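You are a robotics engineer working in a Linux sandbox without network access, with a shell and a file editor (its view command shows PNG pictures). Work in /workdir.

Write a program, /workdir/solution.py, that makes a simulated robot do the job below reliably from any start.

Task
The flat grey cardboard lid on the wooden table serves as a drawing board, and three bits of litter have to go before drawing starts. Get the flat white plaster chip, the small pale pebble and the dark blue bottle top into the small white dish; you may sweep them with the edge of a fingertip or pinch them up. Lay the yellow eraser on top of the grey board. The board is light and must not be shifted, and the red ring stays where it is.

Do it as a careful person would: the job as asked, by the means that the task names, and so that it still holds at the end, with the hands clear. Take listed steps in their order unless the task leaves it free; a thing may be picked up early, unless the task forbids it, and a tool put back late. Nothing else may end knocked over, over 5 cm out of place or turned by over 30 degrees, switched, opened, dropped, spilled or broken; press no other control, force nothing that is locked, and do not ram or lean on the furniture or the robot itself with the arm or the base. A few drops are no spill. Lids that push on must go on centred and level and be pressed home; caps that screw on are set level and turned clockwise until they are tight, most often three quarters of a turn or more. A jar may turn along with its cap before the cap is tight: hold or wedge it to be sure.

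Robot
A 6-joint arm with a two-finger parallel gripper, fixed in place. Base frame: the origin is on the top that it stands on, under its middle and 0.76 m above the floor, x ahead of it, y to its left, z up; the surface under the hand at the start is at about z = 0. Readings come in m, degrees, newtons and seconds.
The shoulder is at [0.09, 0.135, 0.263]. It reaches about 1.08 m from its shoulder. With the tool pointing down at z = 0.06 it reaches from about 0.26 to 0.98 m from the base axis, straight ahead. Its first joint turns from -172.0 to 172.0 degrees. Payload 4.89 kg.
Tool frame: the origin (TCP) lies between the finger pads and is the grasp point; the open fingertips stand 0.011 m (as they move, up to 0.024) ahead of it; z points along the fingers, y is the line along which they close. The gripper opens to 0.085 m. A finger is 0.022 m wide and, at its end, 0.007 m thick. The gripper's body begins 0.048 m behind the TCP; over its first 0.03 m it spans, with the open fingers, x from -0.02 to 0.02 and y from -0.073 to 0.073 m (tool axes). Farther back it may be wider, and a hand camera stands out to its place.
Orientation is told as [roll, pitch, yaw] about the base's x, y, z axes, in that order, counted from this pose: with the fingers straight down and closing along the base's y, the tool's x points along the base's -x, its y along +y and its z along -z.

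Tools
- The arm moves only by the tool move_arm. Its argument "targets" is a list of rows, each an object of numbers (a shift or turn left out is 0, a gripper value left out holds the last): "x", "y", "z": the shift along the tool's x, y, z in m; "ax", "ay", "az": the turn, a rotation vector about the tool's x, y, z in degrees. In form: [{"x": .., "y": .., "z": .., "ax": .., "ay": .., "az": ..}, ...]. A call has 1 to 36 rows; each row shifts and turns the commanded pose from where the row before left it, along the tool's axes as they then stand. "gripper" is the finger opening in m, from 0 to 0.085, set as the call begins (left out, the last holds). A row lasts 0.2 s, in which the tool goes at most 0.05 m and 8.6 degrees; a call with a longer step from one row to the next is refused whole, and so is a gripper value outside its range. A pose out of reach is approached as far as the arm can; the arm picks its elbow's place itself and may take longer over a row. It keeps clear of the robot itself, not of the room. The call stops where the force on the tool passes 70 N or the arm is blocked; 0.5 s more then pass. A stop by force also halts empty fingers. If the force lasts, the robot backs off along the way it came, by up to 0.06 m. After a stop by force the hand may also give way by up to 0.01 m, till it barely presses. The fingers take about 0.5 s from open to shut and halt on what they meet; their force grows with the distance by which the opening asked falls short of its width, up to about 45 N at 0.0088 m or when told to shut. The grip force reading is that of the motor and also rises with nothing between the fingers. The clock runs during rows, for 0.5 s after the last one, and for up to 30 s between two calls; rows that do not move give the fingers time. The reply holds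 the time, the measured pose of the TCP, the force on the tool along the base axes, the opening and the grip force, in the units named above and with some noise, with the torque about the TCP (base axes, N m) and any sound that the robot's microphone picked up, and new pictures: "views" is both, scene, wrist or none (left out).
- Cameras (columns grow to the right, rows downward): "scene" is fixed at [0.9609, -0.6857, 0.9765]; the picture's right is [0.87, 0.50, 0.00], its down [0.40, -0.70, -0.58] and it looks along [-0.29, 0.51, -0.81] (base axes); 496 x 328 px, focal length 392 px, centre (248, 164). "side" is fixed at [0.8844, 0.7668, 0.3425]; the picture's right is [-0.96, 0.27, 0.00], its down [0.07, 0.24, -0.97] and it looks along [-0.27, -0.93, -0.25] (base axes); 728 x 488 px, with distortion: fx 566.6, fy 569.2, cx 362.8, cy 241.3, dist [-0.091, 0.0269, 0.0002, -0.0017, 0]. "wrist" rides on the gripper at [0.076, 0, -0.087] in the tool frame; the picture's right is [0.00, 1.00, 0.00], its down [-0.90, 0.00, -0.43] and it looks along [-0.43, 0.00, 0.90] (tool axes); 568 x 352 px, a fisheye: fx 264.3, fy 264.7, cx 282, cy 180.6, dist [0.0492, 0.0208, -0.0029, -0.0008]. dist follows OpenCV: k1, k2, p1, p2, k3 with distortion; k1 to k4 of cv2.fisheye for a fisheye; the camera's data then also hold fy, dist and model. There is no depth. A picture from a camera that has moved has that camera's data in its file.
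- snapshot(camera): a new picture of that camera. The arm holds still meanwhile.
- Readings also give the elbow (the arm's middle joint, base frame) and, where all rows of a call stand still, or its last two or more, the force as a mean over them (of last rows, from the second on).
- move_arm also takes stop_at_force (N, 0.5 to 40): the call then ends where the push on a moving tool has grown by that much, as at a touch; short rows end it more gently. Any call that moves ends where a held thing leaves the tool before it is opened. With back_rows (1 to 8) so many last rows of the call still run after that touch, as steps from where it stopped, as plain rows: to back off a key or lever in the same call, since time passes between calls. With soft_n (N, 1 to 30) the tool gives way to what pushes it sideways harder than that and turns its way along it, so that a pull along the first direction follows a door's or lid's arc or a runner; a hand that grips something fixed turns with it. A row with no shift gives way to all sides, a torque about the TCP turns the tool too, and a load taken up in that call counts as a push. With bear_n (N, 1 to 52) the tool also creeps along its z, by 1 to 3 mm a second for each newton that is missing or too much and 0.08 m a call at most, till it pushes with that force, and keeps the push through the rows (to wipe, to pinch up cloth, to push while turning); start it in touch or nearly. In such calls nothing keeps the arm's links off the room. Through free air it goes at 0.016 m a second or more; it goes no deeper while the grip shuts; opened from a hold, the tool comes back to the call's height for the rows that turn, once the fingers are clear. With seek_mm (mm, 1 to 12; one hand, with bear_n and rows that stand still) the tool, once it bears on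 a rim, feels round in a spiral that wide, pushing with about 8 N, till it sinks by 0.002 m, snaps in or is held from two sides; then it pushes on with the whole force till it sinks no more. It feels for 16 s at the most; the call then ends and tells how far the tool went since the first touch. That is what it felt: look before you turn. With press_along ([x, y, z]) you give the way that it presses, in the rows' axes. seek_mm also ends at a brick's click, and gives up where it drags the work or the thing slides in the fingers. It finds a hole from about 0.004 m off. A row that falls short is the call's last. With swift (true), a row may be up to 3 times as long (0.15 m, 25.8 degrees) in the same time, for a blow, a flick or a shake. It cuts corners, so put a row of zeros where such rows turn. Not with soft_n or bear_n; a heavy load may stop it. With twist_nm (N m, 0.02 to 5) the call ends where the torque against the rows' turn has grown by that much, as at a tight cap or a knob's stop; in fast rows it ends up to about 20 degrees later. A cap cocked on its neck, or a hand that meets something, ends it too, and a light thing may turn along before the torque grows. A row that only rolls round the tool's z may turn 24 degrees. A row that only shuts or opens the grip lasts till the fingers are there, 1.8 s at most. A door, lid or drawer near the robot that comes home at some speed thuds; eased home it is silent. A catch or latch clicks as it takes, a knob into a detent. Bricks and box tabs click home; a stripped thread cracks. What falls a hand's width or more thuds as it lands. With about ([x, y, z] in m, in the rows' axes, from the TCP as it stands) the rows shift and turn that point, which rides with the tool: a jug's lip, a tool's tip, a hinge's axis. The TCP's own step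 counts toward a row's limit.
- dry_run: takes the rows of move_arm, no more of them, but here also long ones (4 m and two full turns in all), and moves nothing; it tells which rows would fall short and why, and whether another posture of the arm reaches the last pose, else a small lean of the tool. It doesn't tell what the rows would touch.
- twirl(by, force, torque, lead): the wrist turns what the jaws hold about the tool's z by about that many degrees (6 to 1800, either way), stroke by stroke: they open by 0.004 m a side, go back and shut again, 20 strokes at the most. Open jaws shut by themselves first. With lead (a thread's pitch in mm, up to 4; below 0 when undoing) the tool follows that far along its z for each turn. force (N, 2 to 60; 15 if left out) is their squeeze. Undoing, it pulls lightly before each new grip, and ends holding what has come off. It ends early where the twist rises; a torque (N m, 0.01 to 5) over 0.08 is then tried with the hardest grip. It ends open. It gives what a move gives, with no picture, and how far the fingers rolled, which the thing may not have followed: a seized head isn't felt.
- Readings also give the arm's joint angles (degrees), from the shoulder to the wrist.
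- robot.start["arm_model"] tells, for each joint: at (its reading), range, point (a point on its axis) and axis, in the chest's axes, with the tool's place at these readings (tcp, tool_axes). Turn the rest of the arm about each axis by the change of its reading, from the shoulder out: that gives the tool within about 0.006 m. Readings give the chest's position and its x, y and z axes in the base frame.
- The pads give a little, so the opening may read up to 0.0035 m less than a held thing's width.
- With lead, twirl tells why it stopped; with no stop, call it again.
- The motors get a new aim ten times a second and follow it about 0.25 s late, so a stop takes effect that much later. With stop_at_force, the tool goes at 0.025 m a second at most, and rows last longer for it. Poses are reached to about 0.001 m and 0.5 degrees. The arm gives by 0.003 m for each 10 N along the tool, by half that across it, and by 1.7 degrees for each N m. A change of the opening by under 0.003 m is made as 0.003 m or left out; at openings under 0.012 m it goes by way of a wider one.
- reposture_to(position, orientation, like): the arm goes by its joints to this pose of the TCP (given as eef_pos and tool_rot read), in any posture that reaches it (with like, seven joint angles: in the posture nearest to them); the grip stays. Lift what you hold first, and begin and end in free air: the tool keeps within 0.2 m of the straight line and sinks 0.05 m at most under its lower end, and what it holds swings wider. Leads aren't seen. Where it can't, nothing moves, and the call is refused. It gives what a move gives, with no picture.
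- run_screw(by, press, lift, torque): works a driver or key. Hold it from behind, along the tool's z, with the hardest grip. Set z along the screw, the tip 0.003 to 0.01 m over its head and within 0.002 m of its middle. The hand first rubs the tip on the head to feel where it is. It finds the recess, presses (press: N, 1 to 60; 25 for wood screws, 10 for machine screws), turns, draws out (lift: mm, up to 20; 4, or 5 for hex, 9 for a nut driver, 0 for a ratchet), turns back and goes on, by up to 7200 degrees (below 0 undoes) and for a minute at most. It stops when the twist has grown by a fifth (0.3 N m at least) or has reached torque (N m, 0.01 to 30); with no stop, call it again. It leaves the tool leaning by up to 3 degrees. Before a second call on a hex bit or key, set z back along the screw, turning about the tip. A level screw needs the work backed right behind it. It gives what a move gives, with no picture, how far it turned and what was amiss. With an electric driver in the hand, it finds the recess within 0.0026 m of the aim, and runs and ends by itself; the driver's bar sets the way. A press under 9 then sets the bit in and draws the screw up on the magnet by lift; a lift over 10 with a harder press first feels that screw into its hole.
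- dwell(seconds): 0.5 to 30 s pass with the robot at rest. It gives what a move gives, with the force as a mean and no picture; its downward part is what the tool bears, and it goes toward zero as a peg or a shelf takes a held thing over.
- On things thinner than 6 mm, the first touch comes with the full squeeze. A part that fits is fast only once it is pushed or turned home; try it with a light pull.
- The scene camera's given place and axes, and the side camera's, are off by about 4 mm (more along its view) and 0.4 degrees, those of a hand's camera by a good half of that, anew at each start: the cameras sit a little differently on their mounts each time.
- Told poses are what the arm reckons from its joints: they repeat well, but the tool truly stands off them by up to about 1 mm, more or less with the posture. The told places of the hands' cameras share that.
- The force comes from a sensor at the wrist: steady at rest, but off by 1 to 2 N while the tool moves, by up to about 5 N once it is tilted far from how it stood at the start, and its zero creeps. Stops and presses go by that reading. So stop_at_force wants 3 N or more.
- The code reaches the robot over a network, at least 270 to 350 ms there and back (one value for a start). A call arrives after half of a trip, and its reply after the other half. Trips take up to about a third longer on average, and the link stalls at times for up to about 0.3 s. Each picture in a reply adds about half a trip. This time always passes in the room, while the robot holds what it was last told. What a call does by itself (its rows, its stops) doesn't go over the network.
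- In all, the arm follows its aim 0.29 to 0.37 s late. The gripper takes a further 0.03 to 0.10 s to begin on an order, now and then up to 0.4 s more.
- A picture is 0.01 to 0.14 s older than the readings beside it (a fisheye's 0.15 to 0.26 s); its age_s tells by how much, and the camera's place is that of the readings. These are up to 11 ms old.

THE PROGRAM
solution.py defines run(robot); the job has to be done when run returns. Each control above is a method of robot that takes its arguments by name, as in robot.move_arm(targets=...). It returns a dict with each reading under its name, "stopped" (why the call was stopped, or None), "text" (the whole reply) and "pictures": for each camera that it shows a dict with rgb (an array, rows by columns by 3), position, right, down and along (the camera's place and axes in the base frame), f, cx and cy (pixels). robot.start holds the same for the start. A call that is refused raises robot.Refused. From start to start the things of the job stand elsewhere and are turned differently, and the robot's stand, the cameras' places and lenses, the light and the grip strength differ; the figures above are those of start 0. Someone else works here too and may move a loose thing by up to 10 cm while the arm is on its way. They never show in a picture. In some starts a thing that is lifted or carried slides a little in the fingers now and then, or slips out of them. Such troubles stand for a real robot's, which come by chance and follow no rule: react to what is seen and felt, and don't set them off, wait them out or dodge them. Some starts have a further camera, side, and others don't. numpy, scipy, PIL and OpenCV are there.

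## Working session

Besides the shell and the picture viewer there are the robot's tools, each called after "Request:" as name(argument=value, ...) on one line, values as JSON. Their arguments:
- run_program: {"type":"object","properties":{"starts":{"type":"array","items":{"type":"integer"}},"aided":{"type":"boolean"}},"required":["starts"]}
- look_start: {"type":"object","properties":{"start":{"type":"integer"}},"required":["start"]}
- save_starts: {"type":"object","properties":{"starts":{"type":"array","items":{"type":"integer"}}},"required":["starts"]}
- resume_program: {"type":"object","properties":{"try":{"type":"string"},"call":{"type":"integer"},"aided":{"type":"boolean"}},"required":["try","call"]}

Start 0 reads:
time: 0.0
eef_pos: [0.5442, 0.0296, 0.3163]
tool_rot: [-0.1, 0.1, 0.0]
wrist_force: [0.0, 0.0, 0.0]
moment: [0.0, 0.0, 0.0]
grip_width: 0.0853
gripper_force: 0.1
joint angles: [-12.5, -0.4, 0.0, 109.7, 109.2, 90.1, -12.5]
elbow: [0.0582, 0.0079, 0.688]
chest position: [-0.0001, 0.0001, 0.2631]
chest axes: [[1.0, 0.0, 0.0], [0.0, 1.0, 0.0], [0.0, 0.0, 1.0]]
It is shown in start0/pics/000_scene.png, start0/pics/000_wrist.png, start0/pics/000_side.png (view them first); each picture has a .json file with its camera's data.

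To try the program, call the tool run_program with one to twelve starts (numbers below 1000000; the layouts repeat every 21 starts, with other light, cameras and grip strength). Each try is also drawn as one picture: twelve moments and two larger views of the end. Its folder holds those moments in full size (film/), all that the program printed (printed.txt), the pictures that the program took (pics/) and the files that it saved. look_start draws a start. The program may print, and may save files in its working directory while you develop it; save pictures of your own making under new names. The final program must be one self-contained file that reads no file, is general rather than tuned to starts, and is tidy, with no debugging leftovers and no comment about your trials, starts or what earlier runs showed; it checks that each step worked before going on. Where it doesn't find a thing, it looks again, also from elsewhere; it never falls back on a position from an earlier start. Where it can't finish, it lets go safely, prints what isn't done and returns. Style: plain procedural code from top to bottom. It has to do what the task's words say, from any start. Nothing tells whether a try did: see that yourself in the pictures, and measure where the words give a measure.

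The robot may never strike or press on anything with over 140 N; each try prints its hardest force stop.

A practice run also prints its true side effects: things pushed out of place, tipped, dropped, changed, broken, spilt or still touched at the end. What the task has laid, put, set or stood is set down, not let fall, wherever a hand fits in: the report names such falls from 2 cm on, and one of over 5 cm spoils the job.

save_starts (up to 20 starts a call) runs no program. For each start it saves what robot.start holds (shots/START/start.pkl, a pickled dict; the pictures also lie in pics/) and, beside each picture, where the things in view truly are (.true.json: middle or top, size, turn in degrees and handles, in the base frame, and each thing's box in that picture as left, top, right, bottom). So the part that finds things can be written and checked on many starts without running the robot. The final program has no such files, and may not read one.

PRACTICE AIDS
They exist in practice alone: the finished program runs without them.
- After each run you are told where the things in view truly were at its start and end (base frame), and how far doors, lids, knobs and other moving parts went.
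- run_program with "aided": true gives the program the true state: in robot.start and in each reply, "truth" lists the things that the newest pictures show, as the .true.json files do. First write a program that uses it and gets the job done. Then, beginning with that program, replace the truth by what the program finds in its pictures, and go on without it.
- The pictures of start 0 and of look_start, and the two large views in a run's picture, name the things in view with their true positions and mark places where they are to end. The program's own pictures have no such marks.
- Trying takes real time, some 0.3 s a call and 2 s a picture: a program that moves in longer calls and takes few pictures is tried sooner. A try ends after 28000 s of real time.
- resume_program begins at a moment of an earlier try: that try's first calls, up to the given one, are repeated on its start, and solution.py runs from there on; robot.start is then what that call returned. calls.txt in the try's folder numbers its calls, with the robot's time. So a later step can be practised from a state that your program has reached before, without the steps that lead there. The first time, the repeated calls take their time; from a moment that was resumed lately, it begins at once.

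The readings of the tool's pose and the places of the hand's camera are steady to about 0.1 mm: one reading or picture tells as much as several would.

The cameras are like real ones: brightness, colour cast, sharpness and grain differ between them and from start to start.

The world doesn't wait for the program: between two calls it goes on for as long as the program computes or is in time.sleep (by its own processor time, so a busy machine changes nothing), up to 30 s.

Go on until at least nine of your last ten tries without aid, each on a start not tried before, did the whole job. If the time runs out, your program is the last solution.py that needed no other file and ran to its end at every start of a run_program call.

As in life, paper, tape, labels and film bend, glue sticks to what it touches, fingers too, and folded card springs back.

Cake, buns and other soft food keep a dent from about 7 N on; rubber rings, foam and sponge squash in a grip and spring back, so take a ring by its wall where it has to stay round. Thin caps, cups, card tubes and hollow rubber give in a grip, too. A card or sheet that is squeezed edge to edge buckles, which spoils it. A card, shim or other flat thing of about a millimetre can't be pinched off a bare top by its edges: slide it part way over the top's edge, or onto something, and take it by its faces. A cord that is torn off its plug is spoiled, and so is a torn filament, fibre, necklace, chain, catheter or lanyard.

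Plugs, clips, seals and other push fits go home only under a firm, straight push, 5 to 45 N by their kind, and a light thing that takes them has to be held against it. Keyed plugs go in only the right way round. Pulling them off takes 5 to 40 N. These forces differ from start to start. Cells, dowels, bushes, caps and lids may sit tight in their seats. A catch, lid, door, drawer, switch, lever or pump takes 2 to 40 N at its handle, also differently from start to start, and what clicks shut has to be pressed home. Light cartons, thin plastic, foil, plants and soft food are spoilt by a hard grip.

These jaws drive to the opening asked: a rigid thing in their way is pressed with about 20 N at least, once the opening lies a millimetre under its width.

```bash
cd /workdir; ls -laR . | head -50; cat start0/pics/*.json; python3 -c "import cv2,scipy,numpy;print(cv2.__version__,scipy.__version__,numpy.__version__)"; nproc; free -g; pip list 2>/dev/null
```

```text
.:
total 16
drwxr-xr-x  4 agent agent 4096 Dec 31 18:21 .
drwxr-xr-x 22 root  root  4096 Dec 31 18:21 ..
drwxr-xr-x  2 agent agent 4096 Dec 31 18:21 pics
drwxr-xr-x  3 agent agent 4096 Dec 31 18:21 start0

./pics:
total 8
drwxr-xr-x 2 agent agent 4096 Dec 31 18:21 .
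drwxr-xr-x 4 agent agent 4096 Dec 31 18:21 ..

./start0:
total 12
drwxr-xr-x 3 agent agent 4096 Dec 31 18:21 .
drwxr-xr-x 4 agent agent 4096 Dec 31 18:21 ..
drwxr-xr-x 2 agent agent 4096 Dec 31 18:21 pics

./start0/pics:
total 1124
drwxr-xr-x 2 agent agent   4096 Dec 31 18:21 .
drwxr-xr-x 3 agent agent   4096 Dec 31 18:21 ..
-rw-r--r-- 1 agent agent    198 Jan  1  1970 000_scene.json
-rw-r--r-- 1 agent agent 286759 Jan  1  1970 000_scene.png
-rw-r--r-- 1 agent agent    275 Jan  1  1970 000_side.json
-rw-r--r-- 1 agent agent 509995 Jan  1  1970 000_side.png
-rw-r--r-- 1 agent agent    271 Jan  1  1970 000_wrist.json
-rw-r--r-- 1 agent agent 325544 Jan  1  1970 000_wrist.png
{"position": [0.9609, -0.6857, 0.9765], "right": [0.8668, 0.4986, 0.0], "down": [0.4045, -0.7033, -0.5845], "along": [-0.2914, 0.5067, -0.8114], "f": 392.0, "cx": 248.0, "cy": 164.0, "age_s": 0.077}{"position": [0.8844, 0.7668, 0.3425], "right": [-0.9615, 0.2747, 0.0], "down": [0.0679, 0.2376, -0.969], "along": [-0.2662, -0.9317, -0.2471], "f": 566.6, "cx": 362.8, "cy": 241.3, "fy": 569.2, "dist": [-0.091, 0.0269, 0.0002, -0.0017, 0], "model": "radial", "age_s": 0.053}{"position": [0.468, 0.0287, 0.4034], "right": [-0.0005, 1.0, 0.0002], "down": [0.9041, 0.0004, 0.4275], "along": [0.4275, 0.0003, -0.9041], "f": 264.3, "cx": 282.0, "cy": 180.6, "fy": 264.7, "dist": [0.0492, 0.0208, -0.0029, -0.0008], "model": "fisheye", "age_s": 0.175}4.12.0 1.16.1 2.3.5
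2
               total        used        free      shared  buff/cache   available
Mem:               3           0           3           0           0           3
Swap:              0           0           0
```

View /workdir/start0/pics/000_scene.png

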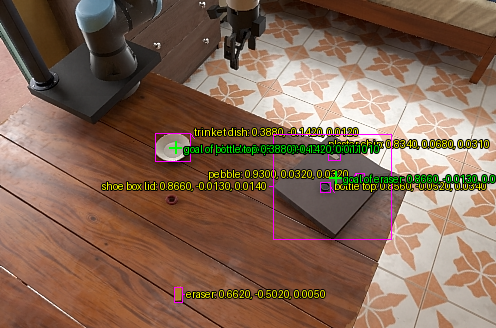

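View /workdir/start0/pics/000_wrist.png

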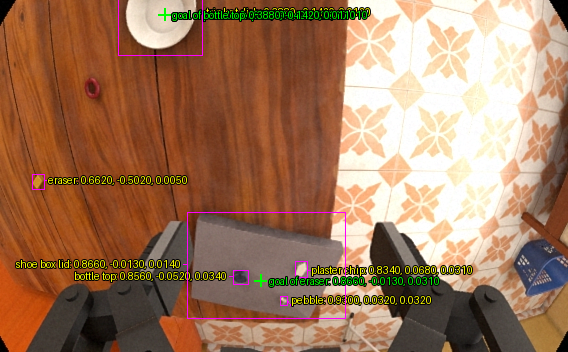

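View /workdir/start0/pics/000_side.png

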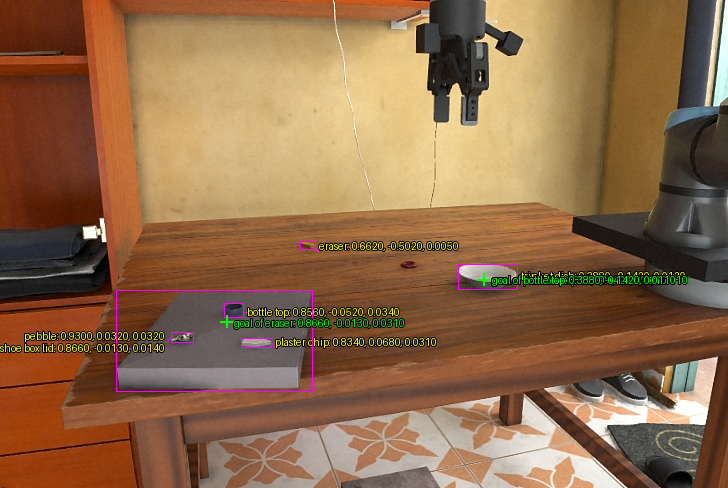

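Request:
save_starts(starts=[0,1,2,3,4,5,6,7,8,9,10,11,12,13,14,15,16,17,18,19])

```text
shots/0: start.pkl, pics/000_scene.true.json, pics/000_wrist.true.json, pics/000_side.true.json
shots/1: start.pkl, pics/000_scene.true.json, pics/000_wrist.true.json, pics/000_side.true.json
shots/2: start.pkl, pics/000_scene.true.json, pics/000_wrist.true.json, pics/000_side.true.json
shots/3: start.pkl, pics/000_scene.true.json, pics/000_wrist.true.json, pics/000_side.true.json
shots/4: start.pkl, pics/000_scene.true.json, pics/000_wrist.true.json, pics/000_side.true.json
shots/5: start.pkl, pics/000_scene.true.json, pics/000_wrist.true.json, pics/000_side.true.json
shots/6: start.pkl, pics/000_scene.true.json, pics/000_wrist.true.json, pics/000_side.true.json
shots/7: start.pkl, pics/000_scene.true.json, pics/000_wrist.true.json, pics/000_side.true.json
shots/8: start.pkl, pics/000_scene.true.json, pics/000_wrist.true.json, pics/000_side.true.json
shots/9: start.pkl, pics/000_scene.true.json, pics/000_wrist.true.json, pics/000_side.true.json
shots/10: start.pkl, pics/000_scene.true.json, pics/000_wrist.true.json, pics/000_side.true.json
shots/11: start.pkl, pics/000_scene.true.json, pics/000_wrist.true.json, pics/000_side.true.json
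shots/12: start.pkl, pics/000_scene.true.json, pics/000_wrist.true.json, pics/000_side.true.json
shots/13: start.pkl, pics/000_scene.true.json, pics/000_wrist.true.json, pics/000_side.true.json
shots/14: start.pkl, pics/000_scene.true.json, pics/000_wrist.true.json, pics/000_side.true.json
shots/15: start.pkl, pics/000_scene.true.json, pics/000_wrist.true.json, pics/000_side.true.json
shots/16: start.pkl, pics/000_scene.true.json, pics/000_wrist.true.json, pics/000_side.true.json
shots/17: start.pkl, pics/000_scene.true.json, pics/000_wrist.true.json, pics/000_side.true.json
shots/18: start.pkl, pics/000_scene.true.json, pics/000_wrist.true.json, pics/000_side.true.json
shots/19: start.pkl, pics/000_scene.true.json, pics/000_wrist.true.json, pics/000_side.true.json
```

```bash
cd /workdir; ls -R shots | head -40; cat shots/0/pics/*.true.json
```

```text
shots:
0
1
10
11
12
13
14
15
16
17
18
19
2
3
4
5
6
7
8
9

shots/0:
pics
start.pkl

shots/0/pics:
000_scene.json
000_scene.png
000_scene.true.json
000_side.json
000_side.png
000_side.true.json
000_wrist.json
000_wrist.png
000_wrist.true.json

shots/1:
pics
start.pkl
{"time_s": 0.0, "things": [{"name": "plaster chip", "centre": [0.834, 0.068, 0.031], "size": [0.019, 0.039, 0.005], "yaw": 76.0, "tilt": 0, "foot_top_z": [0.028, 0.033], "box": [328, 151, 340, 160]}, {"name": "trinket dish", "centre": [0.388, -0.142, 0.012], "size": [0.11, 0.11, 0.024], "yaw": -163.0, "tilt": 0, "foot_top_z": [0.0, 0.024], "box": [155, 133, 190, 161]}, {"name": "pebble", "centre": [0.93, 0.032, 0.032], "size": [0.016, 0.03, 0.011], "yaw": 76.0, "tilt": 19, "foot_top_z": [0.022, 0.043], "box": [355, 173, 364, 180]}, {"name": "bottle top", "centre": [0.856, -0.052, 0.034], "size": [0.028, 0.028, 0.011], "yaw": 76.0, "tilt": 0, "foot_top_z": [0.028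, 0.039], "box": [320, 182, 330, 192]}, {"name": "eraser", "centre": [0.662, -0.502, 0.005], "size": [0.018, 0.035, 0.01], "yaw": 34.0, "tilt": 0, "foot_top_z": [0.0, 0.01], "box": [174, 287, 182, 302]}, {"name": "shoe box lid", "centre": [0.866, -0.013, 0.014], "size": [0.275, 0.22, 0.028], "yaw": 76.0, "tilt": 0, "foot_top_z": [0.0, 0.028], "box": [273, 134, 391, 239]}]}{"time_s": 0.0, "things": [{"name": "plaster chip", "centre": [0.834, 0.068, 0.031], "size": [0.019, 0.039, 0.005], "yaw": 76.0, "tilt": 0, "foot_top_z": [0.028, 0.033], "box": [241, 338, 271, 347]}, {"name": "trinket dish", "centre": [0.388, -0.142, 0.012], "size": [0.11, 0.11, 0.024], "yaw": -163.0, "tilt": 0, "foot_top_z": [0.0, 0.024], "box": [458, 264, 517, 289]}, {"name": "pebble", "centre": [0.93, 0.032, 0.032], "size": [0.016, 0.03, 0.011], "yaw": 76.0, "tilt": 19, "foot_top_z": [0.022, 0.043], "box": [171, 332, 193, 342]}, {"name": "bottle top", "centre": [0.856, -0.052, 0.034], "size": [0.028, 0.028, 0.011], "yaw": 76.0, "tilt": 0, "foot_top_z": [0.028, 0.039], "box": [224, 303, 243, 317]}, {"name": "eraser", "centre": [0.662, -0.502, 0.005], "size": [0.018, 0.035, 0.01], "yaw": 34.0, "tilt": 0, "foot_top_z": [0.0, 0.01], "box": [300, 241, 315, 249]}, {"name": "shoe box lid", "centre": [0.866, -0.013, 0.014], "size": [0.275, 0.22, 0.028], "yaw": 76.0, "tilt": 0, "foot_top_z": [0.0, 0.028], "box": [116, 290, 312, 391]}]}{"time_s": 0.0, "things": [{"name": "plaster chip", "centre": [0.834, 0.068, 0.031], "size": [0.019, 0.039, 0.005], "yaw": 76.0, "tilt": 0, "foot_top_z": [0.028, 0.033], "box": [295, 261, 307, 277]}, {"name": "trinket dish", "centre": [0.388, -0.142, 0.012], "size": [0.11, 0.11, 0.024], "yaw": -163.0, "tilt": 0, "foot_top_z": [0.0, 0.024], "box": [118, -33, 202, 55]}, {"name": "pebble",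 "centre": [0.93, 0.032, 0.032], "size": [0.016, 0.03, 0.011], "yaw": 76.0, "tilt": 19, "foot_top_z": [0.022, 0.043], "box": [280, 296, 287, 305]}, {"name": "bottle top", "centre": [0.856, -0.052, 0.034], "size": [0.028, 0.028, 0.011], "yaw": 76.0, "tilt": 0, "foot_top_z": [0.028, 0.039], "box": [233, 270, 248, 284]}, {"name": "eraser", "centre": [0.662, -0.502, 0.005], "size": [0.018, 0.035, 0.01], "yaw": 34.0, "tilt": 0, "foot_top_z": [0.0, 0.01], "box": [32, 174, 44, 189]}, {"name": "shoe box lid", "centre": [0.866, -0.013, 0.014], "size": [0.275, 0.22, 0.028], "yaw": 76.0, "tilt": 0, "foot_top_z": [0.0, 0.028], "box": [187, 212, 345, 318]}]}
```

Request:
save_starts(starts=[20,21,22,23,24,25,26,27,28,29,30,31,32,33,34,35,36,37,38,39])

```text
shots/20: start.pkl, pics/000_scene.true.json, pics/000_wrist.true.json, pics/000_side.true.json
shots/21: start.pkl, pics/000_scene.true.json, pics/000_wrist.true.json, pics/000_side.true.json
shots/22: start.pkl, pics/000_scene.true.json, pics/000_wrist.true.json, pics/000_side.true.json
shots/23: start.pkl, pics/000_scene.true.json, pics/000_wrist.true.json, pics/000_side.true.json
shots/24: start.pkl, pics/000_scene.true.json, pics/000_wrist.true.json, pics/000_side.true.json
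shots/25: start.pkl, pics/000_scene.true.json, pics/000_wrist.true.json, pics/000_side.true.json
shots/26: start.pkl, pics/000_scene.true.json, pics/000_wrist.true.json, pics/000_side.true.json
shots/27: start.pkl, pics/000_scene.true.json, pics/000_wrist.true.json, pics/000_side.true.json
shots/28: start.pkl, pics/000_scene.true.json, pics/000_wrist.true.json, pics/000_side.true.json
shots/29: start.pkl, pics/000_scene.true.json, pics/000_wrist.true.json, pics/000_side.true.json
shots/30: start.pkl, pics/000_scene.true.json, pics/000_wrist.true.json, pics/000_side.true.json
shots/31: start.pkl, pics/000_scene.true.json, pics/000_wrist.true.json, pics/000_side.true.json
shots/32: start.pkl, pics/000_scene.true.json, pics/000_wrist.true.json, pics/000_side.true.json
shots/33: start.pkl, pics/000_scene.true.json, pics/000_wrist.true.json, pics/000_side.true.json
shots/34: start.pkl, pics/000_scene.true.json, pics/000_wrist.true.json, pics/000_side.true.json
shots/35: start.pkl, pics/000_scene.true.json, pics/000_wrist.true.json, pics/000_side.true.json
shots/36: start.pkl, pics/000_scene.true.json, pics/000_wrist.true.json, pics/000_side.true.json
shots/37: start.pkl, pics/000_scene.true.json, pics/000_wrist.true.json, pics/000_side.true.json
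shots/38: start.pkl, pics/000_scene.true.json, pics/000_wrist.true.json, pics/000_side.true.json
shots/39: start.pkl, pics/000_scene.true.json, pics/000_wrist.true.json, pics/000_side.true.json
```

```bash
cd /workdir; cat > ins.py <<'E'
import pickle,json,glob,numpy as np
s=pickle.load(open('shots/0/start.pkl','rb'))
for k,v in s.items():
    if k!='pictures': print(k,':',v)
print({k:(v if k!='rgb' else v.shape) for k,v in s['pictures']['wrist'].items()})
for i in range(40):
    s=pickle.load(open(f'shots/{i}/start.pkl','rb'))
    T={}
    for f in glob.glob(f'shots/{i}/pics/*.true.json'):
        for t in json.load(open(f))['things']: T[t['name']]=t
    print(i,s['eef_pos'],s['tool_rot'],{k:(p['rgb'].shape[:2],p['f']) for k,p in s['pictures'].items()}, s['pictures']['scene']['position'])
    if i<23:
      for n in sorted(T):
        t=T[n];print('    ',n,t['centre'],t['size'],t['yaw'],t['tilt'],t['foot_top_z'])
E
python3 ins.py
```

```text
stopped : None
text : time: 0.0
eef_pos: [0.5442, 0.0296, 0.3163]
tool_rot: [-0.1, 0.1, 0.0]
wrist_force: [0.0, 0.0, 0.0]
moment: [0.0, 0.0, 0.0]
grip_width: 0.0853
gripper_force: 0.1
joint angles: [-12.5, -0.4, 0.0, 109.7, 109.2, 90.1, -12.5]
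elbow: [0.0582, 0.0079, 0.688]
chest position: [-0.0001, 0.0001, 0.2631]
chest axes: [[1.0, 0.0, 0.0], [0.0, 1.0, 0.0], [0.0, 0.0, 1.0]]
time : 0.0
eef_pos : [0.5442, 0.0296, 0.3163]
tool_rot : [-0.1, 0.1, 0.0]
wrist_force : [0.0, 0.0, 0.0]
moment : [0.0, 0.0, 0.0]
grip_width : 0.0853
gripper_force : 0.1
joint angles : [-12.5, -0.4, 0.0, 109.7, 109.2, 90.1, -12.5]
elbow : [0.0582, 0.0079, 0.688]
chest position : [-0.0001, 0.0001, 0.2631]
chest axes : [[1.0, 0.0, 0.0], [0.0, 1.0, 0.0], [0.0, 0.0, 1.0]]
arm_model : {'at': [-12.51, -0.43, 0.0, 109.72, 109.16, 90.08, -12.55], 'range': [[-170.0, 170.0], [-95.0, 112.0], [0.0, 0.0], [2.0, 164.0], [-66.0, 273.0], [-170.0, 170.0], [-175.0, 175.0]], 'point': [[0.06, 0.0, 0.0], [0.0899, 0.1347, 0.0], [0.0899, 0.1347, 0.0], [0.0584, 0.0075, 0.425], [0.4196, -0.0726, 0.2955], [0.4471, 0.0514, 0.2955], [0.5445, 0.0296, 0.1953]], 'axis': [[0.0, 0.0, 1.0], [0.2166, 0.9763, 0.0], [0.0, 0.0, 0.0], [0.2166, 0.9763, 0.0], [-0.2166, -0.9763, 0.0], [-0.9763, 0.2166, 0.0022], [-0.0025, -0.0009, -1.0]], 'slides': [False, False, False, False, False, False, False], 'tcp': [0.5441, 0.0295, 0.0533], 'tool_axes': [[-1.0, -0.0007, 0.0025], [-0.0007, 1.0, -0.0009], [-0.0025, -0.0009, -1.0]]}
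{'position': array([0.468 , 0.0287, 0.4034]), 'right': array([-5.e-04,  1.e+00,  2.e-04]), 'down': array([9.041e-01, 4.000e-04, 4.275e-01]), 'along': array([ 4.275e-01,  3.000e-04, -9.041e-01]), 'f': 264.3, 'cx': 282.0, 'cy': 180.6, 'fy': 264.7, 'dist': array([ 0.0492,  0.0208, -0.0029, -0.0008]), 'model': 'fisheye', 'age_s': 0.175, 'rgb': (352, 568, 3)}
0 [0.5442, 0.0296, 0.3163] [-0.1, 0.1, 0.0] {'scene': ((328, 496), 392.0), 'wrist': ((352, 568), 264.3), 'side': ((488, 728), 566.6)} [ 0.9609 -0.6857  0.9765]
     bottle top [0.856, -0.052, 0.034] [0.028, 0.028, 0.011] 76.0 0 [0.028, 0.039]
     eraser [0.662, -0.502, 0.005] [0.018, 0.035, 0.01] 34.0 0 [0.0, 0.01]
     pebble [0.93, 0.032, 0.032] [0.016, 0.03, 0.011] 76.0 19 [0.022, 0.043]
     plaster chip [0.834, 0.068, 0.031] [0.019, 0.039, 0.005] 76.0 0 [0.028, 0.033]
     shoe box lid [0.866, -0.013, 0.014] [0.275, 0.22, 0.028] 76.0 0 [0.0, 0.028]
     trinket dish [0.388, -0.142, 0.012] [0.11, 0.11, 0.024] -163.0 0 [0.0, 0.024]
1 [0.6203, -0.1052, 0.3287] [0.0, 0.0, 0.1] {'scene': ((328, 496), 313.1), 'wrist': ((352, 568), 264.3), 'side': ((488, 728), 601.6)} [-0.0119 -0.5758  0.7427]
     bottle top [0.442, -0.371, 0.034] [0.028, 0.028, 0.011] 33.0 0 [0.028, 0.039]
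     curtain ring [0.65, 0.047, 0.005] [0.043, 0.038, 0.013] 0.0 0 [-0.002, 0.011]
     eraser [0.509, 0.117, 0.005] [0.018, 0.035, 0.01] 127.0 0 [0.0, 0.01]
     pebble [0.553, -0.36, 0.032] [0.016, 0.03, 0.011] 33.0 19 [0.022, 0.043]
     plaster chip [0.508, -0.268, 0.031] [0.019, 0.039, 0.005] 33.0 0 [0.028, 0.033]
     shoe box lid [0.476, -0.349, 0.014] [0.275, 0.22, 0.028] 33.0 0 [0.0, 0.028]
     trinket dish [0.909, -0.258, 0.012] [0.11, 0.11, 0.024] -115.0 0 [0.0, 0.024]
2 [0.487, -0.3444, 0.3239] [0.0, 0.0, 0.0] {'scene': ((328, 496), 328.0), 'wrist': ((352, 568), 264.3), 'side': ((488, 728), 601.6)} [-0.003  -0.9813  0.7852]
     bottle top [0.457, -0.636, 0.034] [0.028, 0.028, 0.011] 56.0 0 [0.028, 0.039]
     curtain ring [0.26, -0.417, 0.005] [0.043, 0.038, 0.013] 90.0 0 [-0.002, 0.011]
     eraser [0.217, -0.812, 0.005] [0.018, 0.035, 0.01] -40.0 0 [0.0, 0.01]
     pebble [0.555, -0.583, 0.032] [0.016, 0.03, 0.011] 56.0 19 [0.022, 0.043]
     plaster chip [0.477, -0.516, 0.031] [0.019, 0.039, 0.005] 56.0 0 [0.028, 0.033]
     shoe box lid [0.479, -0.603, 0.014] [0.275, 0.22, 0.028] 56.0 0 [0.0, 0.028]
     trinket dish [0.487, -0.229, 0.012] [0.11, 0.11, 0.024] 100.0 0 [0.0, 0.024]
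3 [0.4143, -0.2046, 0.3362] [-0.1, 0.1, 0.0] {'scene': ((328, 496), 450.6), 'wrist': ((352, 568), 264.3), 'side': ((488, 728), 601.6)} [-0.0231 -0.7457  0.6761]
     bottle top [0.464, -0.516, 0.034] [0.028, 0.028, 0.011] 23.0 0 [0.028, 0.039]
     eraser [0.64, -0.049, 0.005] [0.018, 0.035, 0.01] 134.0 0 [0.0, 0.01]
     pebble [0.575, -0.524, 0.032] [0.016, 0.03, 0.011] 23.0 19 [0.022, 0.043]
     plaster chip [0.545, -0.426, 0.031] [0.019, 0.039, 0.005] 23.0 0 [0.028, 0.033]
     shoe box lid [0.501, -0.5, 0.014] [0.275, 0.22, 0.028] 23.0 0 [0.0, 0.028]
     trinket dish [0.64, -0.696, 0.012] [0.11, 0.11, 0.024] -33.0 0 [0.0, 0.024]
4 [0.4341, -0.1412, 0.3428] [-0.1, 0.1, 0.0] {'scene': ((328, 496), 290.1), 'wrist': ((352, 568), 264.3), 'side': ((488, 728), 557.1)} [ 1.0287 -0.6232  0.8898]
     bottle top [0.391, -0.343, 0.034] [0.028, 0.028, 0.011] 92.0 0 [0.028, 0.039]
     eraser [0.748, -0.083, 0.005] [0.018, 0.035, 0.01] 84.0 0 [0.0, 0.01]
     pebble [0.439, -0.243, 0.032] [0.016, 0.03, 0.011] 92.0 19 [0.022, 0.043]
     plaster chip [0.337, -0.234, 0.031] [0.019, 0.039, 0.005] 92.0 0 [0.028, 0.033]
     shoe box lid [0.39, -0.303, 0.014] [0.275, 0.22, 0.028] 92.0 0 [0.0, 0.028]
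     trinket dish [0.759, -0.572, 0.012] [0.11, 0.11, 0.024] -101.0 0 [0.0, 0.024]
5 [0.3807, -0.4076, 0.2504] [0.0, 0.0, 0.1] {'scene': ((328, 496), 393.2), 'wrist': ((352, 568), 264.3), 'side': ((488, 728), 601.6)} [1.1486 0.3961 0.8011]
     bottle top [0.826, -0.167, 0.034] [0.028, 0.028, 0.011] 74.0 0 [0.028, 0.039]
     curtain ring [0.516, -0.149, 0.005] [0.043, 0.038, 0.013] 135.0 0 [-0.002, 0.011]
     eraser [0.513, -0.312, 0.005] [0.018, 0.035, 0.01] 114.0 0 [0.0, 0.01]
     pebble [0.903, -0.086, 0.032] [0.016, 0.03, 0.011] 74.0 19 [0.022, 0.043]
     plaster chip [0.808, -0.047, 0.031] [0.019, 0.039, 0.005] 74.0 0 [0.028, 0.033]
     shoe box lid [0.837, -0.129, 0.014] [0.275, 0.22, 0.028] 74.0 0 [0.0, 0.028]
     trinket dish [0.54, 0.146, 0.012] [0.11, 0.11, 0.024] 94.0 0 [0.0, 0.024]
6 [0.5599, -0.2062, 0.2591] [0.0, 0.0, 0.0] {'scene': ((328, 496), 390.3), 'wrist': ((352, 568), 264.3), 'side': ((488, 728), 601.6)} [ 0.7745 -0.696   0.6407]
     bottle top [0.322, -0.218, 0.034] [0.028, 0.028, 0.011] -45.0 0 [0.028, 0.039]
     curtain ring [0.607, -0.197, 0.005] [0.043, 0.038, 0.013] -45.0 0 [-0.002, 0.011]
     eraser [0.586, -0.025, 0.005] [0.018, 0.035, 0.01] -95.0 0 [0.0, 0.01]
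     pebble [0.356, -0.325, 0.032] [0.016, 0.03, 0.011] -45.0 19 [0.022, 0.043]
     plaster chip [0.436, -0.261, 0.031] [0.019, 0.039, 0.005] -45.0 0 [0.028, 0.033]
     shoe box lid [0.35, -0.247, 0.014] [0.275, 0.22, 0.028] -45.0 0 [0.0, 0.028]
     trinket dish [0.488, -0.404, 0.012] [0.11, 0.11, 0.024] 136.0 0 [0.0, 0.024]
7 [0.6205, -0.1793, 0.2385] [0.1, 0.1, 0.1] {'scene': ((328, 496), 415.9), 'wrist': ((352, 568), 264.3), 'side': ((488, 728), 558.7)} [-0.0068 -0.6546  0.6011]
     bottle top [0.448, -0.131, 0.034] [0.028, 0.028, 0.011] -45.0 0 [0.028, 0.039]
     curtain ring [0.717, -0.131, 0.005] [0.043, 0.038, 0.013] -45.0 0 [-0.002, 0.011]
     eraser [0.564, 0.036, 0.005] [0.018, 0.035, 0.01] 159.0 0 [0.0, 0.01]
     pebble [0.482, -0.238, 0.032] [0.016, 0.03, 0.011] -45.0 19 [0.022, 0.043]
     plaster chip [0.562, -0.174, 0.031] [0.019, 0.039, 0.005] -45.0 0 [0.028, 0.033]
     shoe box lid [0.477, -0.16, 0.014] [0.275, 0.22, 0.028] -45.0 0 [0.0, 0.028]
     trinket dish [0.432, -0.415, 0.012] [0.11, 0.11, 0.024] -77.0 0 [0.0, 0.024]
8 [0.511, -0.3556, 0.3305] [0.0, -0.1, 0.0] {'scene': ((328, 496), 450.6), 'wrist': ((352, 568), 264.3), 'side': ((488, 728), 601.6)} [0.9685 0.0971 0.6186]
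     bottle top [0.415, -0.327, 0.034] [0.028, 0.028, 0.011] -173.0 0 [0.028, 0.039]
     curtain ring [0.666, -0.256, 0.005] [0.043, 0.038, 0.013] -45.0 0 [-0.002, 0.011]
     eraser [0.598, -0.243, 0.005] [0.018, 0.035, 0.01] 143.0 0 [0.0, 0.01]
     pebble [0.311, -0.288, 0.032] [0.016, 0.03, 0.011] -173.0 19 [0.022, 0.043]
     plaster chip [0.311, -0.39, 0.031] [0.019, 0.039, 0.005] -173.0 0 [0.028, 0.033]
     shoe box lid [0.375, -0.332, 0.014] [0.275, 0.22, 0.028] -173.0 0 [0.0, 0.028]
     trinket dish [0.606, -0.473, 0.012] [0.11, 0.11, 0.024] 155.0 0 [0.0, 0.024]
9 [0.093, -0.431, 0.2751] [0.0, 0.0, 0.0] {'scene': ((328, 496), 309.9), 'wrist': ((352, 568), 264.3), 'side': ((488, 728), 585.8)} [ 1.0904 -0.3793  0.7829]
     bottle top [0.425, -0.425, 0.034] [0.028, 0.028, 0.011] -36.0 0 [0.028, 0.039]
     eraser [0.712, -0.182, 0.005] [0.018, 0.035, 0.01] 56.0 0 [0.0, 0.01]
     pebble [0.475, -0.524, 0.032] [0.016, 0.03, 0.011] -36.0 19 [0.022, 0.043]
     plaster chip [0.544, -0.448, 0.031] [0.019, 0.039, 0.005] -36.0 0 [0.028, 0.033]
     shoe box lid [0.457, -0.448, 0.014] [0.275, 0.22, 0.028] -36.0 0 [0.0, 0.028]
     trinket dish [0.792, -0.448, 0.012] [0.11, 0.11, 0.024] 168.0 0 [0.0, 0.024]
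10 [0.4371, -0.0091, 0.3089] [-0.1, -0.1, 0.0] {'scene': ((328, 496), 428.6), 'wrist': ((352, 568), 264.3), 'side': ((488, 728), 539.1)} [0.3332 0.6037 0.8815]
     bottle top [0.872, -0.025, 0.034] [0.028, 0.028, 0.011] -144.0 0 [0.028, 0.039]
     curtain ring [0.46, -0.035, 0.005] [0.043, 0.038, 0.013] 135.0 0 [-0.002, 0.011]
     eraser [0.39, -0.286, 0.005] [0.018, 0.035, 0.01] -151.0 0 [0.0, 0.01]
     pebble [0.761, -0.042, 0.032] [0.016, 0.03, 0.011] -144.0 19 [0.022, 0.043]
     plaster chip [0.812, -0.131, 0.031] [0.019, 0.039, 0.005] -144.0 0 [0.028, 0.033]
     shoe box lid [0.839, -0.049, 0.014] [0.275, 0.22, 0.028] -144.0 0 [0.0, 0.028]
     trinket dish [0.568, 0.244, 0.012] [0.11, 0.11, 0.024] 160.0 0 [0.0, 0.024]
11 [0.5621, 0.0045, 0.2427] [0.0, 0.0, 0.0] {'scene': ((328, 496), 420.0), 'wrist': ((352, 568), 264.3), 'side': ((488, 728), 601.6)} [ 0.5355 -0.5532  0.7164]
     bottle top [0.535, -0.032, 0.034] [0.028, 0.028, 0.011] 168.0 0 [0.028, 0.039]
     curtain ring [0.476, 0.29, 0.005] [0.043, 0.038, 0.013] 0.0 0 [-0.002, 0.011]
     eraser [0.499, 0.339, 0.005] [0.018, 0.035, 0.01] 57.0 0 [0.0, 0.01]
     pebble [0.449, 0.038, 0.032] [0.016, 0.03, 0.011] 168.0 19 [0.022, 0.043]
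     plaster chip [0.417, -0.059, 0.031] [0.019, 0.039, 0.005] 168.0 0 [0.028, 0.033]
     shoe box lid [0.496, -0.024, 0.014] [0.275, 0.22, 0.028] 168.0 0 [0.0, 0.028]
     trinket dish [0.773, 0.008, 0.012] [0.11, 0.11, 0.024] -138.0 0 [0.0, 0.024]
12 [0.5871, -0.2665, 0.3036] [-0.1, 0.0, 0.1] {'scene': ((328, 496), 363.4), 'wrist': ((352, 568), 264.3), 'side': ((488, 728), 601.6)} [ 0.9912 -0.5572  0.8486]
     bottle top [0.563, -0.492, 0.034] [0.028, 0.028, 0.011] 155.0 0 [0.028, 0.039]
     curtain ring [0.267, -0.2, 0.005] [0.043, 0.038, 0.013] 90.0 0 [-0.002, 0.011]
     eraser [0.287, -0.512, 0.005] [0.018, 0.035, 0.01] 55.0 0 [0.0, 0.01]
     pebble [0.495, -0.403, 0.032] [0.016, 0.03, 0.011] 155.0 19 [0.022, 0.043]
     plaster chip [0.442, -0.491, 0.031] [0.019, 0.039, 0.005] 155.0 0 [0.028, 0.033]
     shoe box lid [0.527, -0.475, 0.014] [0.275, 0.22, 0.028] 155.0 0 [0.0, 0.028]
     trinket dish [0.652, -0.109, 0.012] [0.11, 0.11, 0.024] 45.0 0 [0.0, 0.024]
13 [0.0888, -0.4658, 0.2503] [0.0, 0.0, 0.1] {'scene': ((328, 496), 355.0), 'wrist': ((352, 568), 264.3), 'side': ((488, 728), 601.6)} [ 1.1303 -0.6264  0.7794]
     bottle top [0.601, -0.542, 0.034] [0.028, 0.028, 0.011] -76.0 0 [0.028, 0.039]
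     curtain ring [0.36, -0.384, 0.005] [0.043, 0.038, 0.013] 90.0 0 [-0.002, 0.011]
     eraser [0.264, -0.572, 0.005] [0.018, 0.035, 0.01] 123.0 0 [0.0, 0.01]
     pebble [0.575, -0.65, 0.032] [0.016, 0.03, 0.011] -76.0 19 [0.022, 0.043]
     plaster chip [0.676, -0.637, 0.031] [0.019, 0.039, 0.005] -76.0 0 [0.028, 0.033]
     shoe box lid [0.61, -0.581, 0.014] [0.275, 0.22, 0.028] -76.0 0 [0.0, 0.028]
     trinket dish [0.715, -0.194, 0.012] [0.11, 0.11, 0.024] 27.0 0 [0.0, 0.024]
14 [0.3441, -0.2944, 0.2747] [0.0, 0.0, 0.0] {'scene': ((328, 496), 390.2), 'wrist': ((352, 568), 264.3), 'side': ((488, 728), 577.0)} [-0.406  -0.5848  0.8519]
     bottle top [0.496, -0.499, 0.034] [0.028, 0.028, 0.011] 146.0 0 [0.028, 0.039]
     curtain ring [0.053, -0.463, 0.005] [0.043, 0.038, 0.013] 135.0 0 [-0.002, 0.011]
     eraser [-0.001, -0.632, 0.005] [0.018, 0.035, 0.01] 46.0 0 [0.0, 0.01]
     pebble [0.442, -0.401, 0.032] [0.016, 0.03, 0.011] 146.0 19 [0.022, 0.043]
     plaster chip [0.376, -0.479, 0.031] [0.019, 0.039, 0.005] 146.0 0 [0.028, 0.033]
     shoe box lid [0.462, -0.477, 0.014] [0.275, 0.22, 0.028] 146.0 0 [0.0, 0.028]
     trinket dish [0.267, -0.264, 0.012] [0.11, 0.11, 0.024] -22.0 0 [0.0, 0.024]
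15 [0.3218, -0.5374, 0.3026] [0.0, 0.0, 0.0] {'scene': ((328, 496), 450.6), 'wrist': ((352, 568), 264.3), 'side': ((488, 728), 601.6)} [ 1.0885 -0.6508  0.6484]
     bottle top [0.37, -0.482, 0.034] [0.028, 0.028, 0.011] 19.0 0 [0.028, 0.039]
     eraser [0.638, 0.021, 0.005] [0.018, 0.035, 0.01] -31.0 0 [0.0, 0.01]
     pebble [0.48, -0.499, 0.032] [0.016, 0.03, 0.011] 19.0 19 [0.022, 0.043]
     plaster chip [0.459, -0.399, 0.031] [0.019, 0.039, 0.005] 19.0 0 [0.028, 0.033]
     shoe box lid [0.408, -0.469, 0.014] [0.275, 0.22, 0.028] 19.0 0 [0.0, 0.028]
     trinket dish [0.665, -0.369, 0.012] [0.11, 0.11, 0.024] 86.0 0 [0.0, 0.024]
16 [0.2052, -0.5031, 0.3399] [0.0, 0.0, 0.0] {'scene': ((328, 496), 444.5), 'wrist': ((352, 568), 264.3), 'side': ((488, 728), 550.2)} [0.5067 0.2628 0.7066]
     bottle top [0.241, -0.537, 0.034] [0.028, 0.028, 0.011] 23.0 0 [0.028, 0.039]
     eraser [0.477, -0.222, 0.005] [0.018, 0.035, 0.01] 31.0 0 [0.0, 0.01]
     pebble [0.352, -0.545, 0.032] [0.016, 0.03, 0.011] 23.0 19 [0.022, 0.043]
     plaster chip [0.323, -0.447, 0.031] [0.019, 0.039, 0.005] 23.0 0 [0.028, 0.033]
     shoe box lid [0.278, -0.521, 0.014] [0.275, 0.22, 0.028] 23.0 0 [0.0, 0.028]
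     trinket dish [0.706, -0.583, 0.012] [0.11, 0.11, 0.024] -143.0 0 [0.0, 0.024]
17 [0.5341, -0.2215, 0.2983] [-0.2, 0.0, 0.2] {'scene': ((328, 496), 376.7), 'wrist': ((352, 568), 264.3), 'side': ((488, 728), 515.6)} [ 1.0958 -0.5555  0.891 ]
     bottle top [0.592, -0.55, 0.034] [0.028, 0.028, 0.011] -110.0 0 [0.028, 0.039]
     curtain ring [0.31, -0.207, 0.005] [0.043, 0.038, 0.013] 90.0 0 [-0.002, 0.011]
     eraser [0.181, -0.542, 0.005] [0.018, 0.035, 0.01] -38.0 0 [0.0, 0.01]
     pebble [0.51, -0.626, 0.032] [0.016, 0.03, 0.011] -110.0 19 [0.022, 0.043]
     plaster chip [0.602, -0.671, 0.031] [0.019, 0.039, 0.005] -110.0 0 [0.028, 0.033]
     shoe box lid [0.578, -0.588, 0.014] [0.275, 0.22, 0.028] -110.0 0 [0.0, 0.028]
     trinket dish [0.607, -0.051, 0.012] [0.11, 0.11, 0.024] 46.0 0 [0.0, 0.024]
18 [0.209, -0.5517, 0.3371] [0.0, 0.0, 0.0] {'scene': ((328, 496), 405.0), 'wrist': ((352, 568), 264.3), 'side': ((488, 728), 572.3)} [ 0.9524 -0.2385  0.8951]
     bottle top [0.434, -0.313, 0.034] [0.028, 0.028, 0.011] 174.0 0 [0.028, 0.039]
     eraser [0.522, -0.031, 0.005] [0.018, 0.035, 0.01] 12.0 0 [0.0, 0.01]
     pebble [0.341, -0.251, 0.032] [0.016, 0.03, 0.011] 174.0 19 [0.022, 0.043]
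     plaster chip [0.319, -0.351, 0.031] [0.019, 0.039, 0.005] 174.0 0 [0.028, 0.033]
     shoe box lid [0.395, -0.308, 0.014] [0.275, 0.22, 0.028] 174.0 0 [0.0, 0.028]
     trinket dish [0.612, -0.672, 0.012] [0.11, 0.11, 0.024] -22.0 0 [0.0, 0.024]
19 [0.4759, -0.3358, 0.3073] [0.0, -0.1, -0.1] {'scene': ((328, 496), 366.9), 'wrist': ((352, 568), 264.3), 'side': ((488, 728), 580.2)} [-0.0787 -0.672   0.8455]
     bottle top [0.308, -0.236, 0.034] [0.028, 0.028, 0.011] -56.0 0 [0.028, 0.039]
     curtain ring [0.732, -0.322, 0.005] [0.043, 0.038, 0.013] -45.0 0 [-0.002, 0.011]
     eraser [0.43, -0.078, 0.005] [0.018, 0.035, 0.01] 66.0 0 [0.0, 0.01]
     pebble [0.321, -0.347, 0.032] [0.016, 0.03, 0.011] -56.0 19 [0.022, 0.043]
     plaster chip [0.412, -0.3, 0.031] [0.019, 0.039, 0.005] -56.0 0 [0.028, 0.033]
     shoe box lid [0.33, -0.269, 0.014] [0.275, 0.22, 0.028] -56.0 0 [0.0, 0.028]
     trinket dish [0.675, -0.692, 0.012] [0.11, 0.11, 0.024] -128.0 0 [0.0, 0.024]
20 [0.2195, -0.598, 0.2737] [0.0, 0.0, 0.0] {'scene': ((328, 496), 450.6), 'wrist': ((352, 568), 264.3), 'side': ((488, 728), 601.6)} [ 1.1085 -0.3623  0.9636]
     bottle top [0.433, -0.284, 0.034] [0.028, 0.028, 0.011] -27.0 0 [0.028, 0.039]
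     eraser [0.647, 0.212, 0.005] [0.018, 0.035, 0.01] 142.0 0 [0.0, 0.01]
     pebble [0.497, -0.375, 0.032] [0.016, 0.03, 0.011] -27.0 19 [0.022, 0.043]
     plaster chip [0.554, -0.29, 0.031] [0.019, 0.039, 0.005] -27.0 0 [0.028, 0.033]
     shoe box lid [0.468, -0.302, 0.014] [0.275, 0.22, 0.028] -27.0 0 [0.0, 0.028]
     trinket dish [0.596, -0.523, 0.012] [0.11, 0.11, 0.024] -44.0 0 [0.0, 0.024]
21 [0.5824, -0.2003, 0.2639] [0.0, 0.0, 0.0] {'scene': ((328, 496), 408.5), 'wrist': ((352, 568), 264.3), 'side': ((488, 728), 506.0)} [ 0.9695 -0.8075  0.8812]
     bottle top [0.856, -0.052, 0.034] [0.028, 0.028, 0.011] 76.0 0 [0.028, 0.039]
     curtain ring [0.488, -0.29, 0.005] [0.043, 0.038, 0.013] 180.0 0 [-0.002, 0.011]
     eraser [0.662, -0.502, 0.005] [0.018, 0.035, 0.01] 34.0 0 [0.0, 0.01]
     pebble [0.93, 0.032, 0.032] [0.016, 0.03, 0.011] 76.0 19 [0.022, 0.043]
     plaster chip [0.834, 0.068, 0.031] [0.019, 0.039, 0.005] 76.0 0 [0.028, 0.033]
     shoe box lid [0.866, -0.013, 0.014] [0.275, 0.22, 0.028] 76.0 0 [0.0, 0.028]
     trinket dish [0.388, -0.142, 0.012] [0.11, 0.11, 0.024] -163.0 0 [0.0, 0.024]
22 [0.429, -0.3781, 0.2831] [-0.1, 0.0, 0.0] {'scene': ((328, 496), 392.9), 'wrist': ((352, 568), 264.3), 'side': ((488, 728), 555.1)} [0.7481 0.3999 0.8622]
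     bottle top [0.442, -0.371, 0.034] [0.028, 0.028, 0.011] 33.0 0 [0.028, 0.039]
     eraser [0.509, 0.117, 0.005] [0.018, 0.035, 0.01] 127.0 0 [0.0, 0.01]
     pebble [0.553, -0.36, 0.032] [0.016, 0.03, 0.011] 33.0 19 [0.022, 0.043]
     plaster chip [0.508, -0.268, 0.031] [0.019, 0.039, 0.005] 33.0 0 [0.028, 0.033]
     shoe box lid [0.476, -0.349, 0.014] [0.275, 0.22, 0.028] 33.0 0 [0.0, 0.028]
     trinket dish [0.909, -0.258, 0.012] [0.11, 0.11, 0.024] -115.0 0 [0.0, 0.024]
23 [0.4593, -0.1652, 0.3148] [-0.1, -0.1, 0.0] {'scene': ((328, 496), 445.8), 'wrist': ((352, 568), 264.3), 'side': ((488, 728), 601.6)} [ 0.8858 -0.0245  0.8645]
24 [0.4888, -0.0374, 0.3146] [0.0, 0.0, 0.1] {'scene': ((328, 496), 372.2), 'wrist': ((352, 568), 264.3), 'side': ((488, 728), 575.7)} [ 1.0865 -0.9358  0.5927]
25 [0.1475, -0.4171, 0.2973] [0.0, 0.0, 0.0] {'scene': ((328, 496), 297.2), 'wrist': ((352, 568), 264.3), 'side': ((488, 728), 563.1)} [ 1.086  -0.4768  0.8721]
26 [0.357, -0.3783, 0.2843] [-0.1, 0.0, 0.0] {'scene': ((328, 496), 326.2), 'wrist': ((352, 568), 264.3), 'side': ((488, 728), 600.6)} [ 1.4221 -0.2148  0.6446]
27 [0.5168, 0.0103, 0.2989] [-0.1, -0.1, 0.2] {'scene': ((328, 496), 405.4), 'wrist': ((352, 568), 264.3), 'side': ((488, 728), 580.9)} [ 0.2921 -0.5993  0.8207]
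28 [0.5076, 0.0337, 0.297] [-0.1, 0.0, 0.0] {'scene': ((328, 496), 379.9), 'wrist': ((352, 568), 264.3), 'side': ((488, 728), 601.6)} [ 0.1601 -0.706   0.6728]
29 [0.5569, -0.0771, 0.333] [0.0, 0.0, 0.0] {'scene': ((328, 496), 359.7), 'wrist': ((352, 568), 264.3), 'side': ((488, 728), 601.6)} [-0.0441 -0.5269  0.8058]
30 [0.463, -0.3871, 0.2583] [-0.1, 0.0, 0.0] {'scene': ((328, 496), 349.6), 'wrist': ((352, 568), 264.3), 'side': ((488, 728), 543.8)} [ 1.1217 -0.2964  0.7569]
31 [0.4623, 0.3971, 0.3] [0.0, 0.0, 0.0] {'scene': ((328, 496), 382.8), 'wrist': ((352, 568), 264.3), 'side': ((488, 728), 601.6)} [ 0.0953 -0.3954  0.9296]
32 [0.3134, 0.3061, 0.2364] [0.0, 0.0, -0.1] {'scene': ((328, 496), 427.3), 'wrist': ((352, 568), 264.3), 'side': ((488, 728), 601.6)} [ 0.8021 -0.3767  0.8138]
33 [0.5477, -0.2734, 0.335] [0.0, 0.0, 0.0] {'scene': ((328, 496), 359.3), 'wrist': ((352, 568), 264.3), 'side': ((488, 728), 601.6)} [ 1.0747 -0.7078  0.6833]
34 [0.078, -0.468, 0.3162] [0.0, 0.0, 0.0] {'scene': ((328, 496), 326.2), 'wrist': ((352, 568), 264.3), 'side': ((488, 728), 601.6)} [ 1.0078 -0.2693  0.9285]
35 [0.2816, -0.579, 0.2829] [0.0, 0.1, 0.1] {'scene': ((328, 496), 344.1), 'wrist': ((352, 568), 264.3), 'side': ((488, 728), 601.6)} [ 0.9131 -0.7776  0.6977]
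36 [0.467, -0.3823, 0.3117] [0.0, 0.0, -0.1] {'scene': ((328, 496), 450.6), 'wrist': ((352, 568), 264.3), 'side': ((488, 728), 591.0)} [ 0.8257 -0.8766  0.7028]
37 [0.4877, -0.0435, 0.342] [0.1, 0.0, 0.0] {'scene': ((328, 496), 351.7), 'wrist': ((352, 568), 264.3), 'side': ((488, 728), 601.6)} [ 1.1061 -0.4242  0.8122]
38 [0.3042, -0.4198, 0.2792] [0.0, 0.1, 0.1] {'scene': ((328, 496), 337.7), 'wrist': ((352, 568), 264.3), 'side': ((488, 728), 570.1)} [ 1.0123 -0.6052  0.9423]
39 [0.5053, -0.2176, 0.246] [-0.1, 0.0, 0.1] {'scene': ((328, 496), 378.3), 'wrist': ((352, 568), 264.3), 'side': ((488, 728), 601.6)} [-0.1302 -0.6427  0.7256]
```

```bash
cd /workdir; mkdir -p dev; cat > dev/mont.py <<'E'
import pickle,sys,numpy as np,cv2
cam=sys.argv[1]; ids=[int(a) for a in sys.argv[3:]]
ims=[]
for i in ids:
    s=pickle.load(open(f'shots/{i}/start.pkl','rb'))
    im=s['pictures'][cam]['rgb'][:,:,::-1].copy()
    cv2.putText(im,str(i),(5,20),0,0.7,(0,255,0),2)
    ims.append(im)
n=3
while len(ims)%n: ims.append(np.zeros_like(ims[0]))
cv2.imwrite(sys.argv[2],np.vstack([np.hstack(ims[k:k+n]) for k in range(0,len(ims),n)]))
E
python3 dev/mont.py scene dev/m1.png 0 1 2 3 4 5 6 7 8 9 10 11; python3 dev/mont.py wrist dev/m2.png 0 1 2 3 4 5 6 7 8 9 10 11;python3 dev/mont.py scene dev/m3.png 12 13 14 15 16 17 18 19 20 21 22 23
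```

```text
(no output)
```

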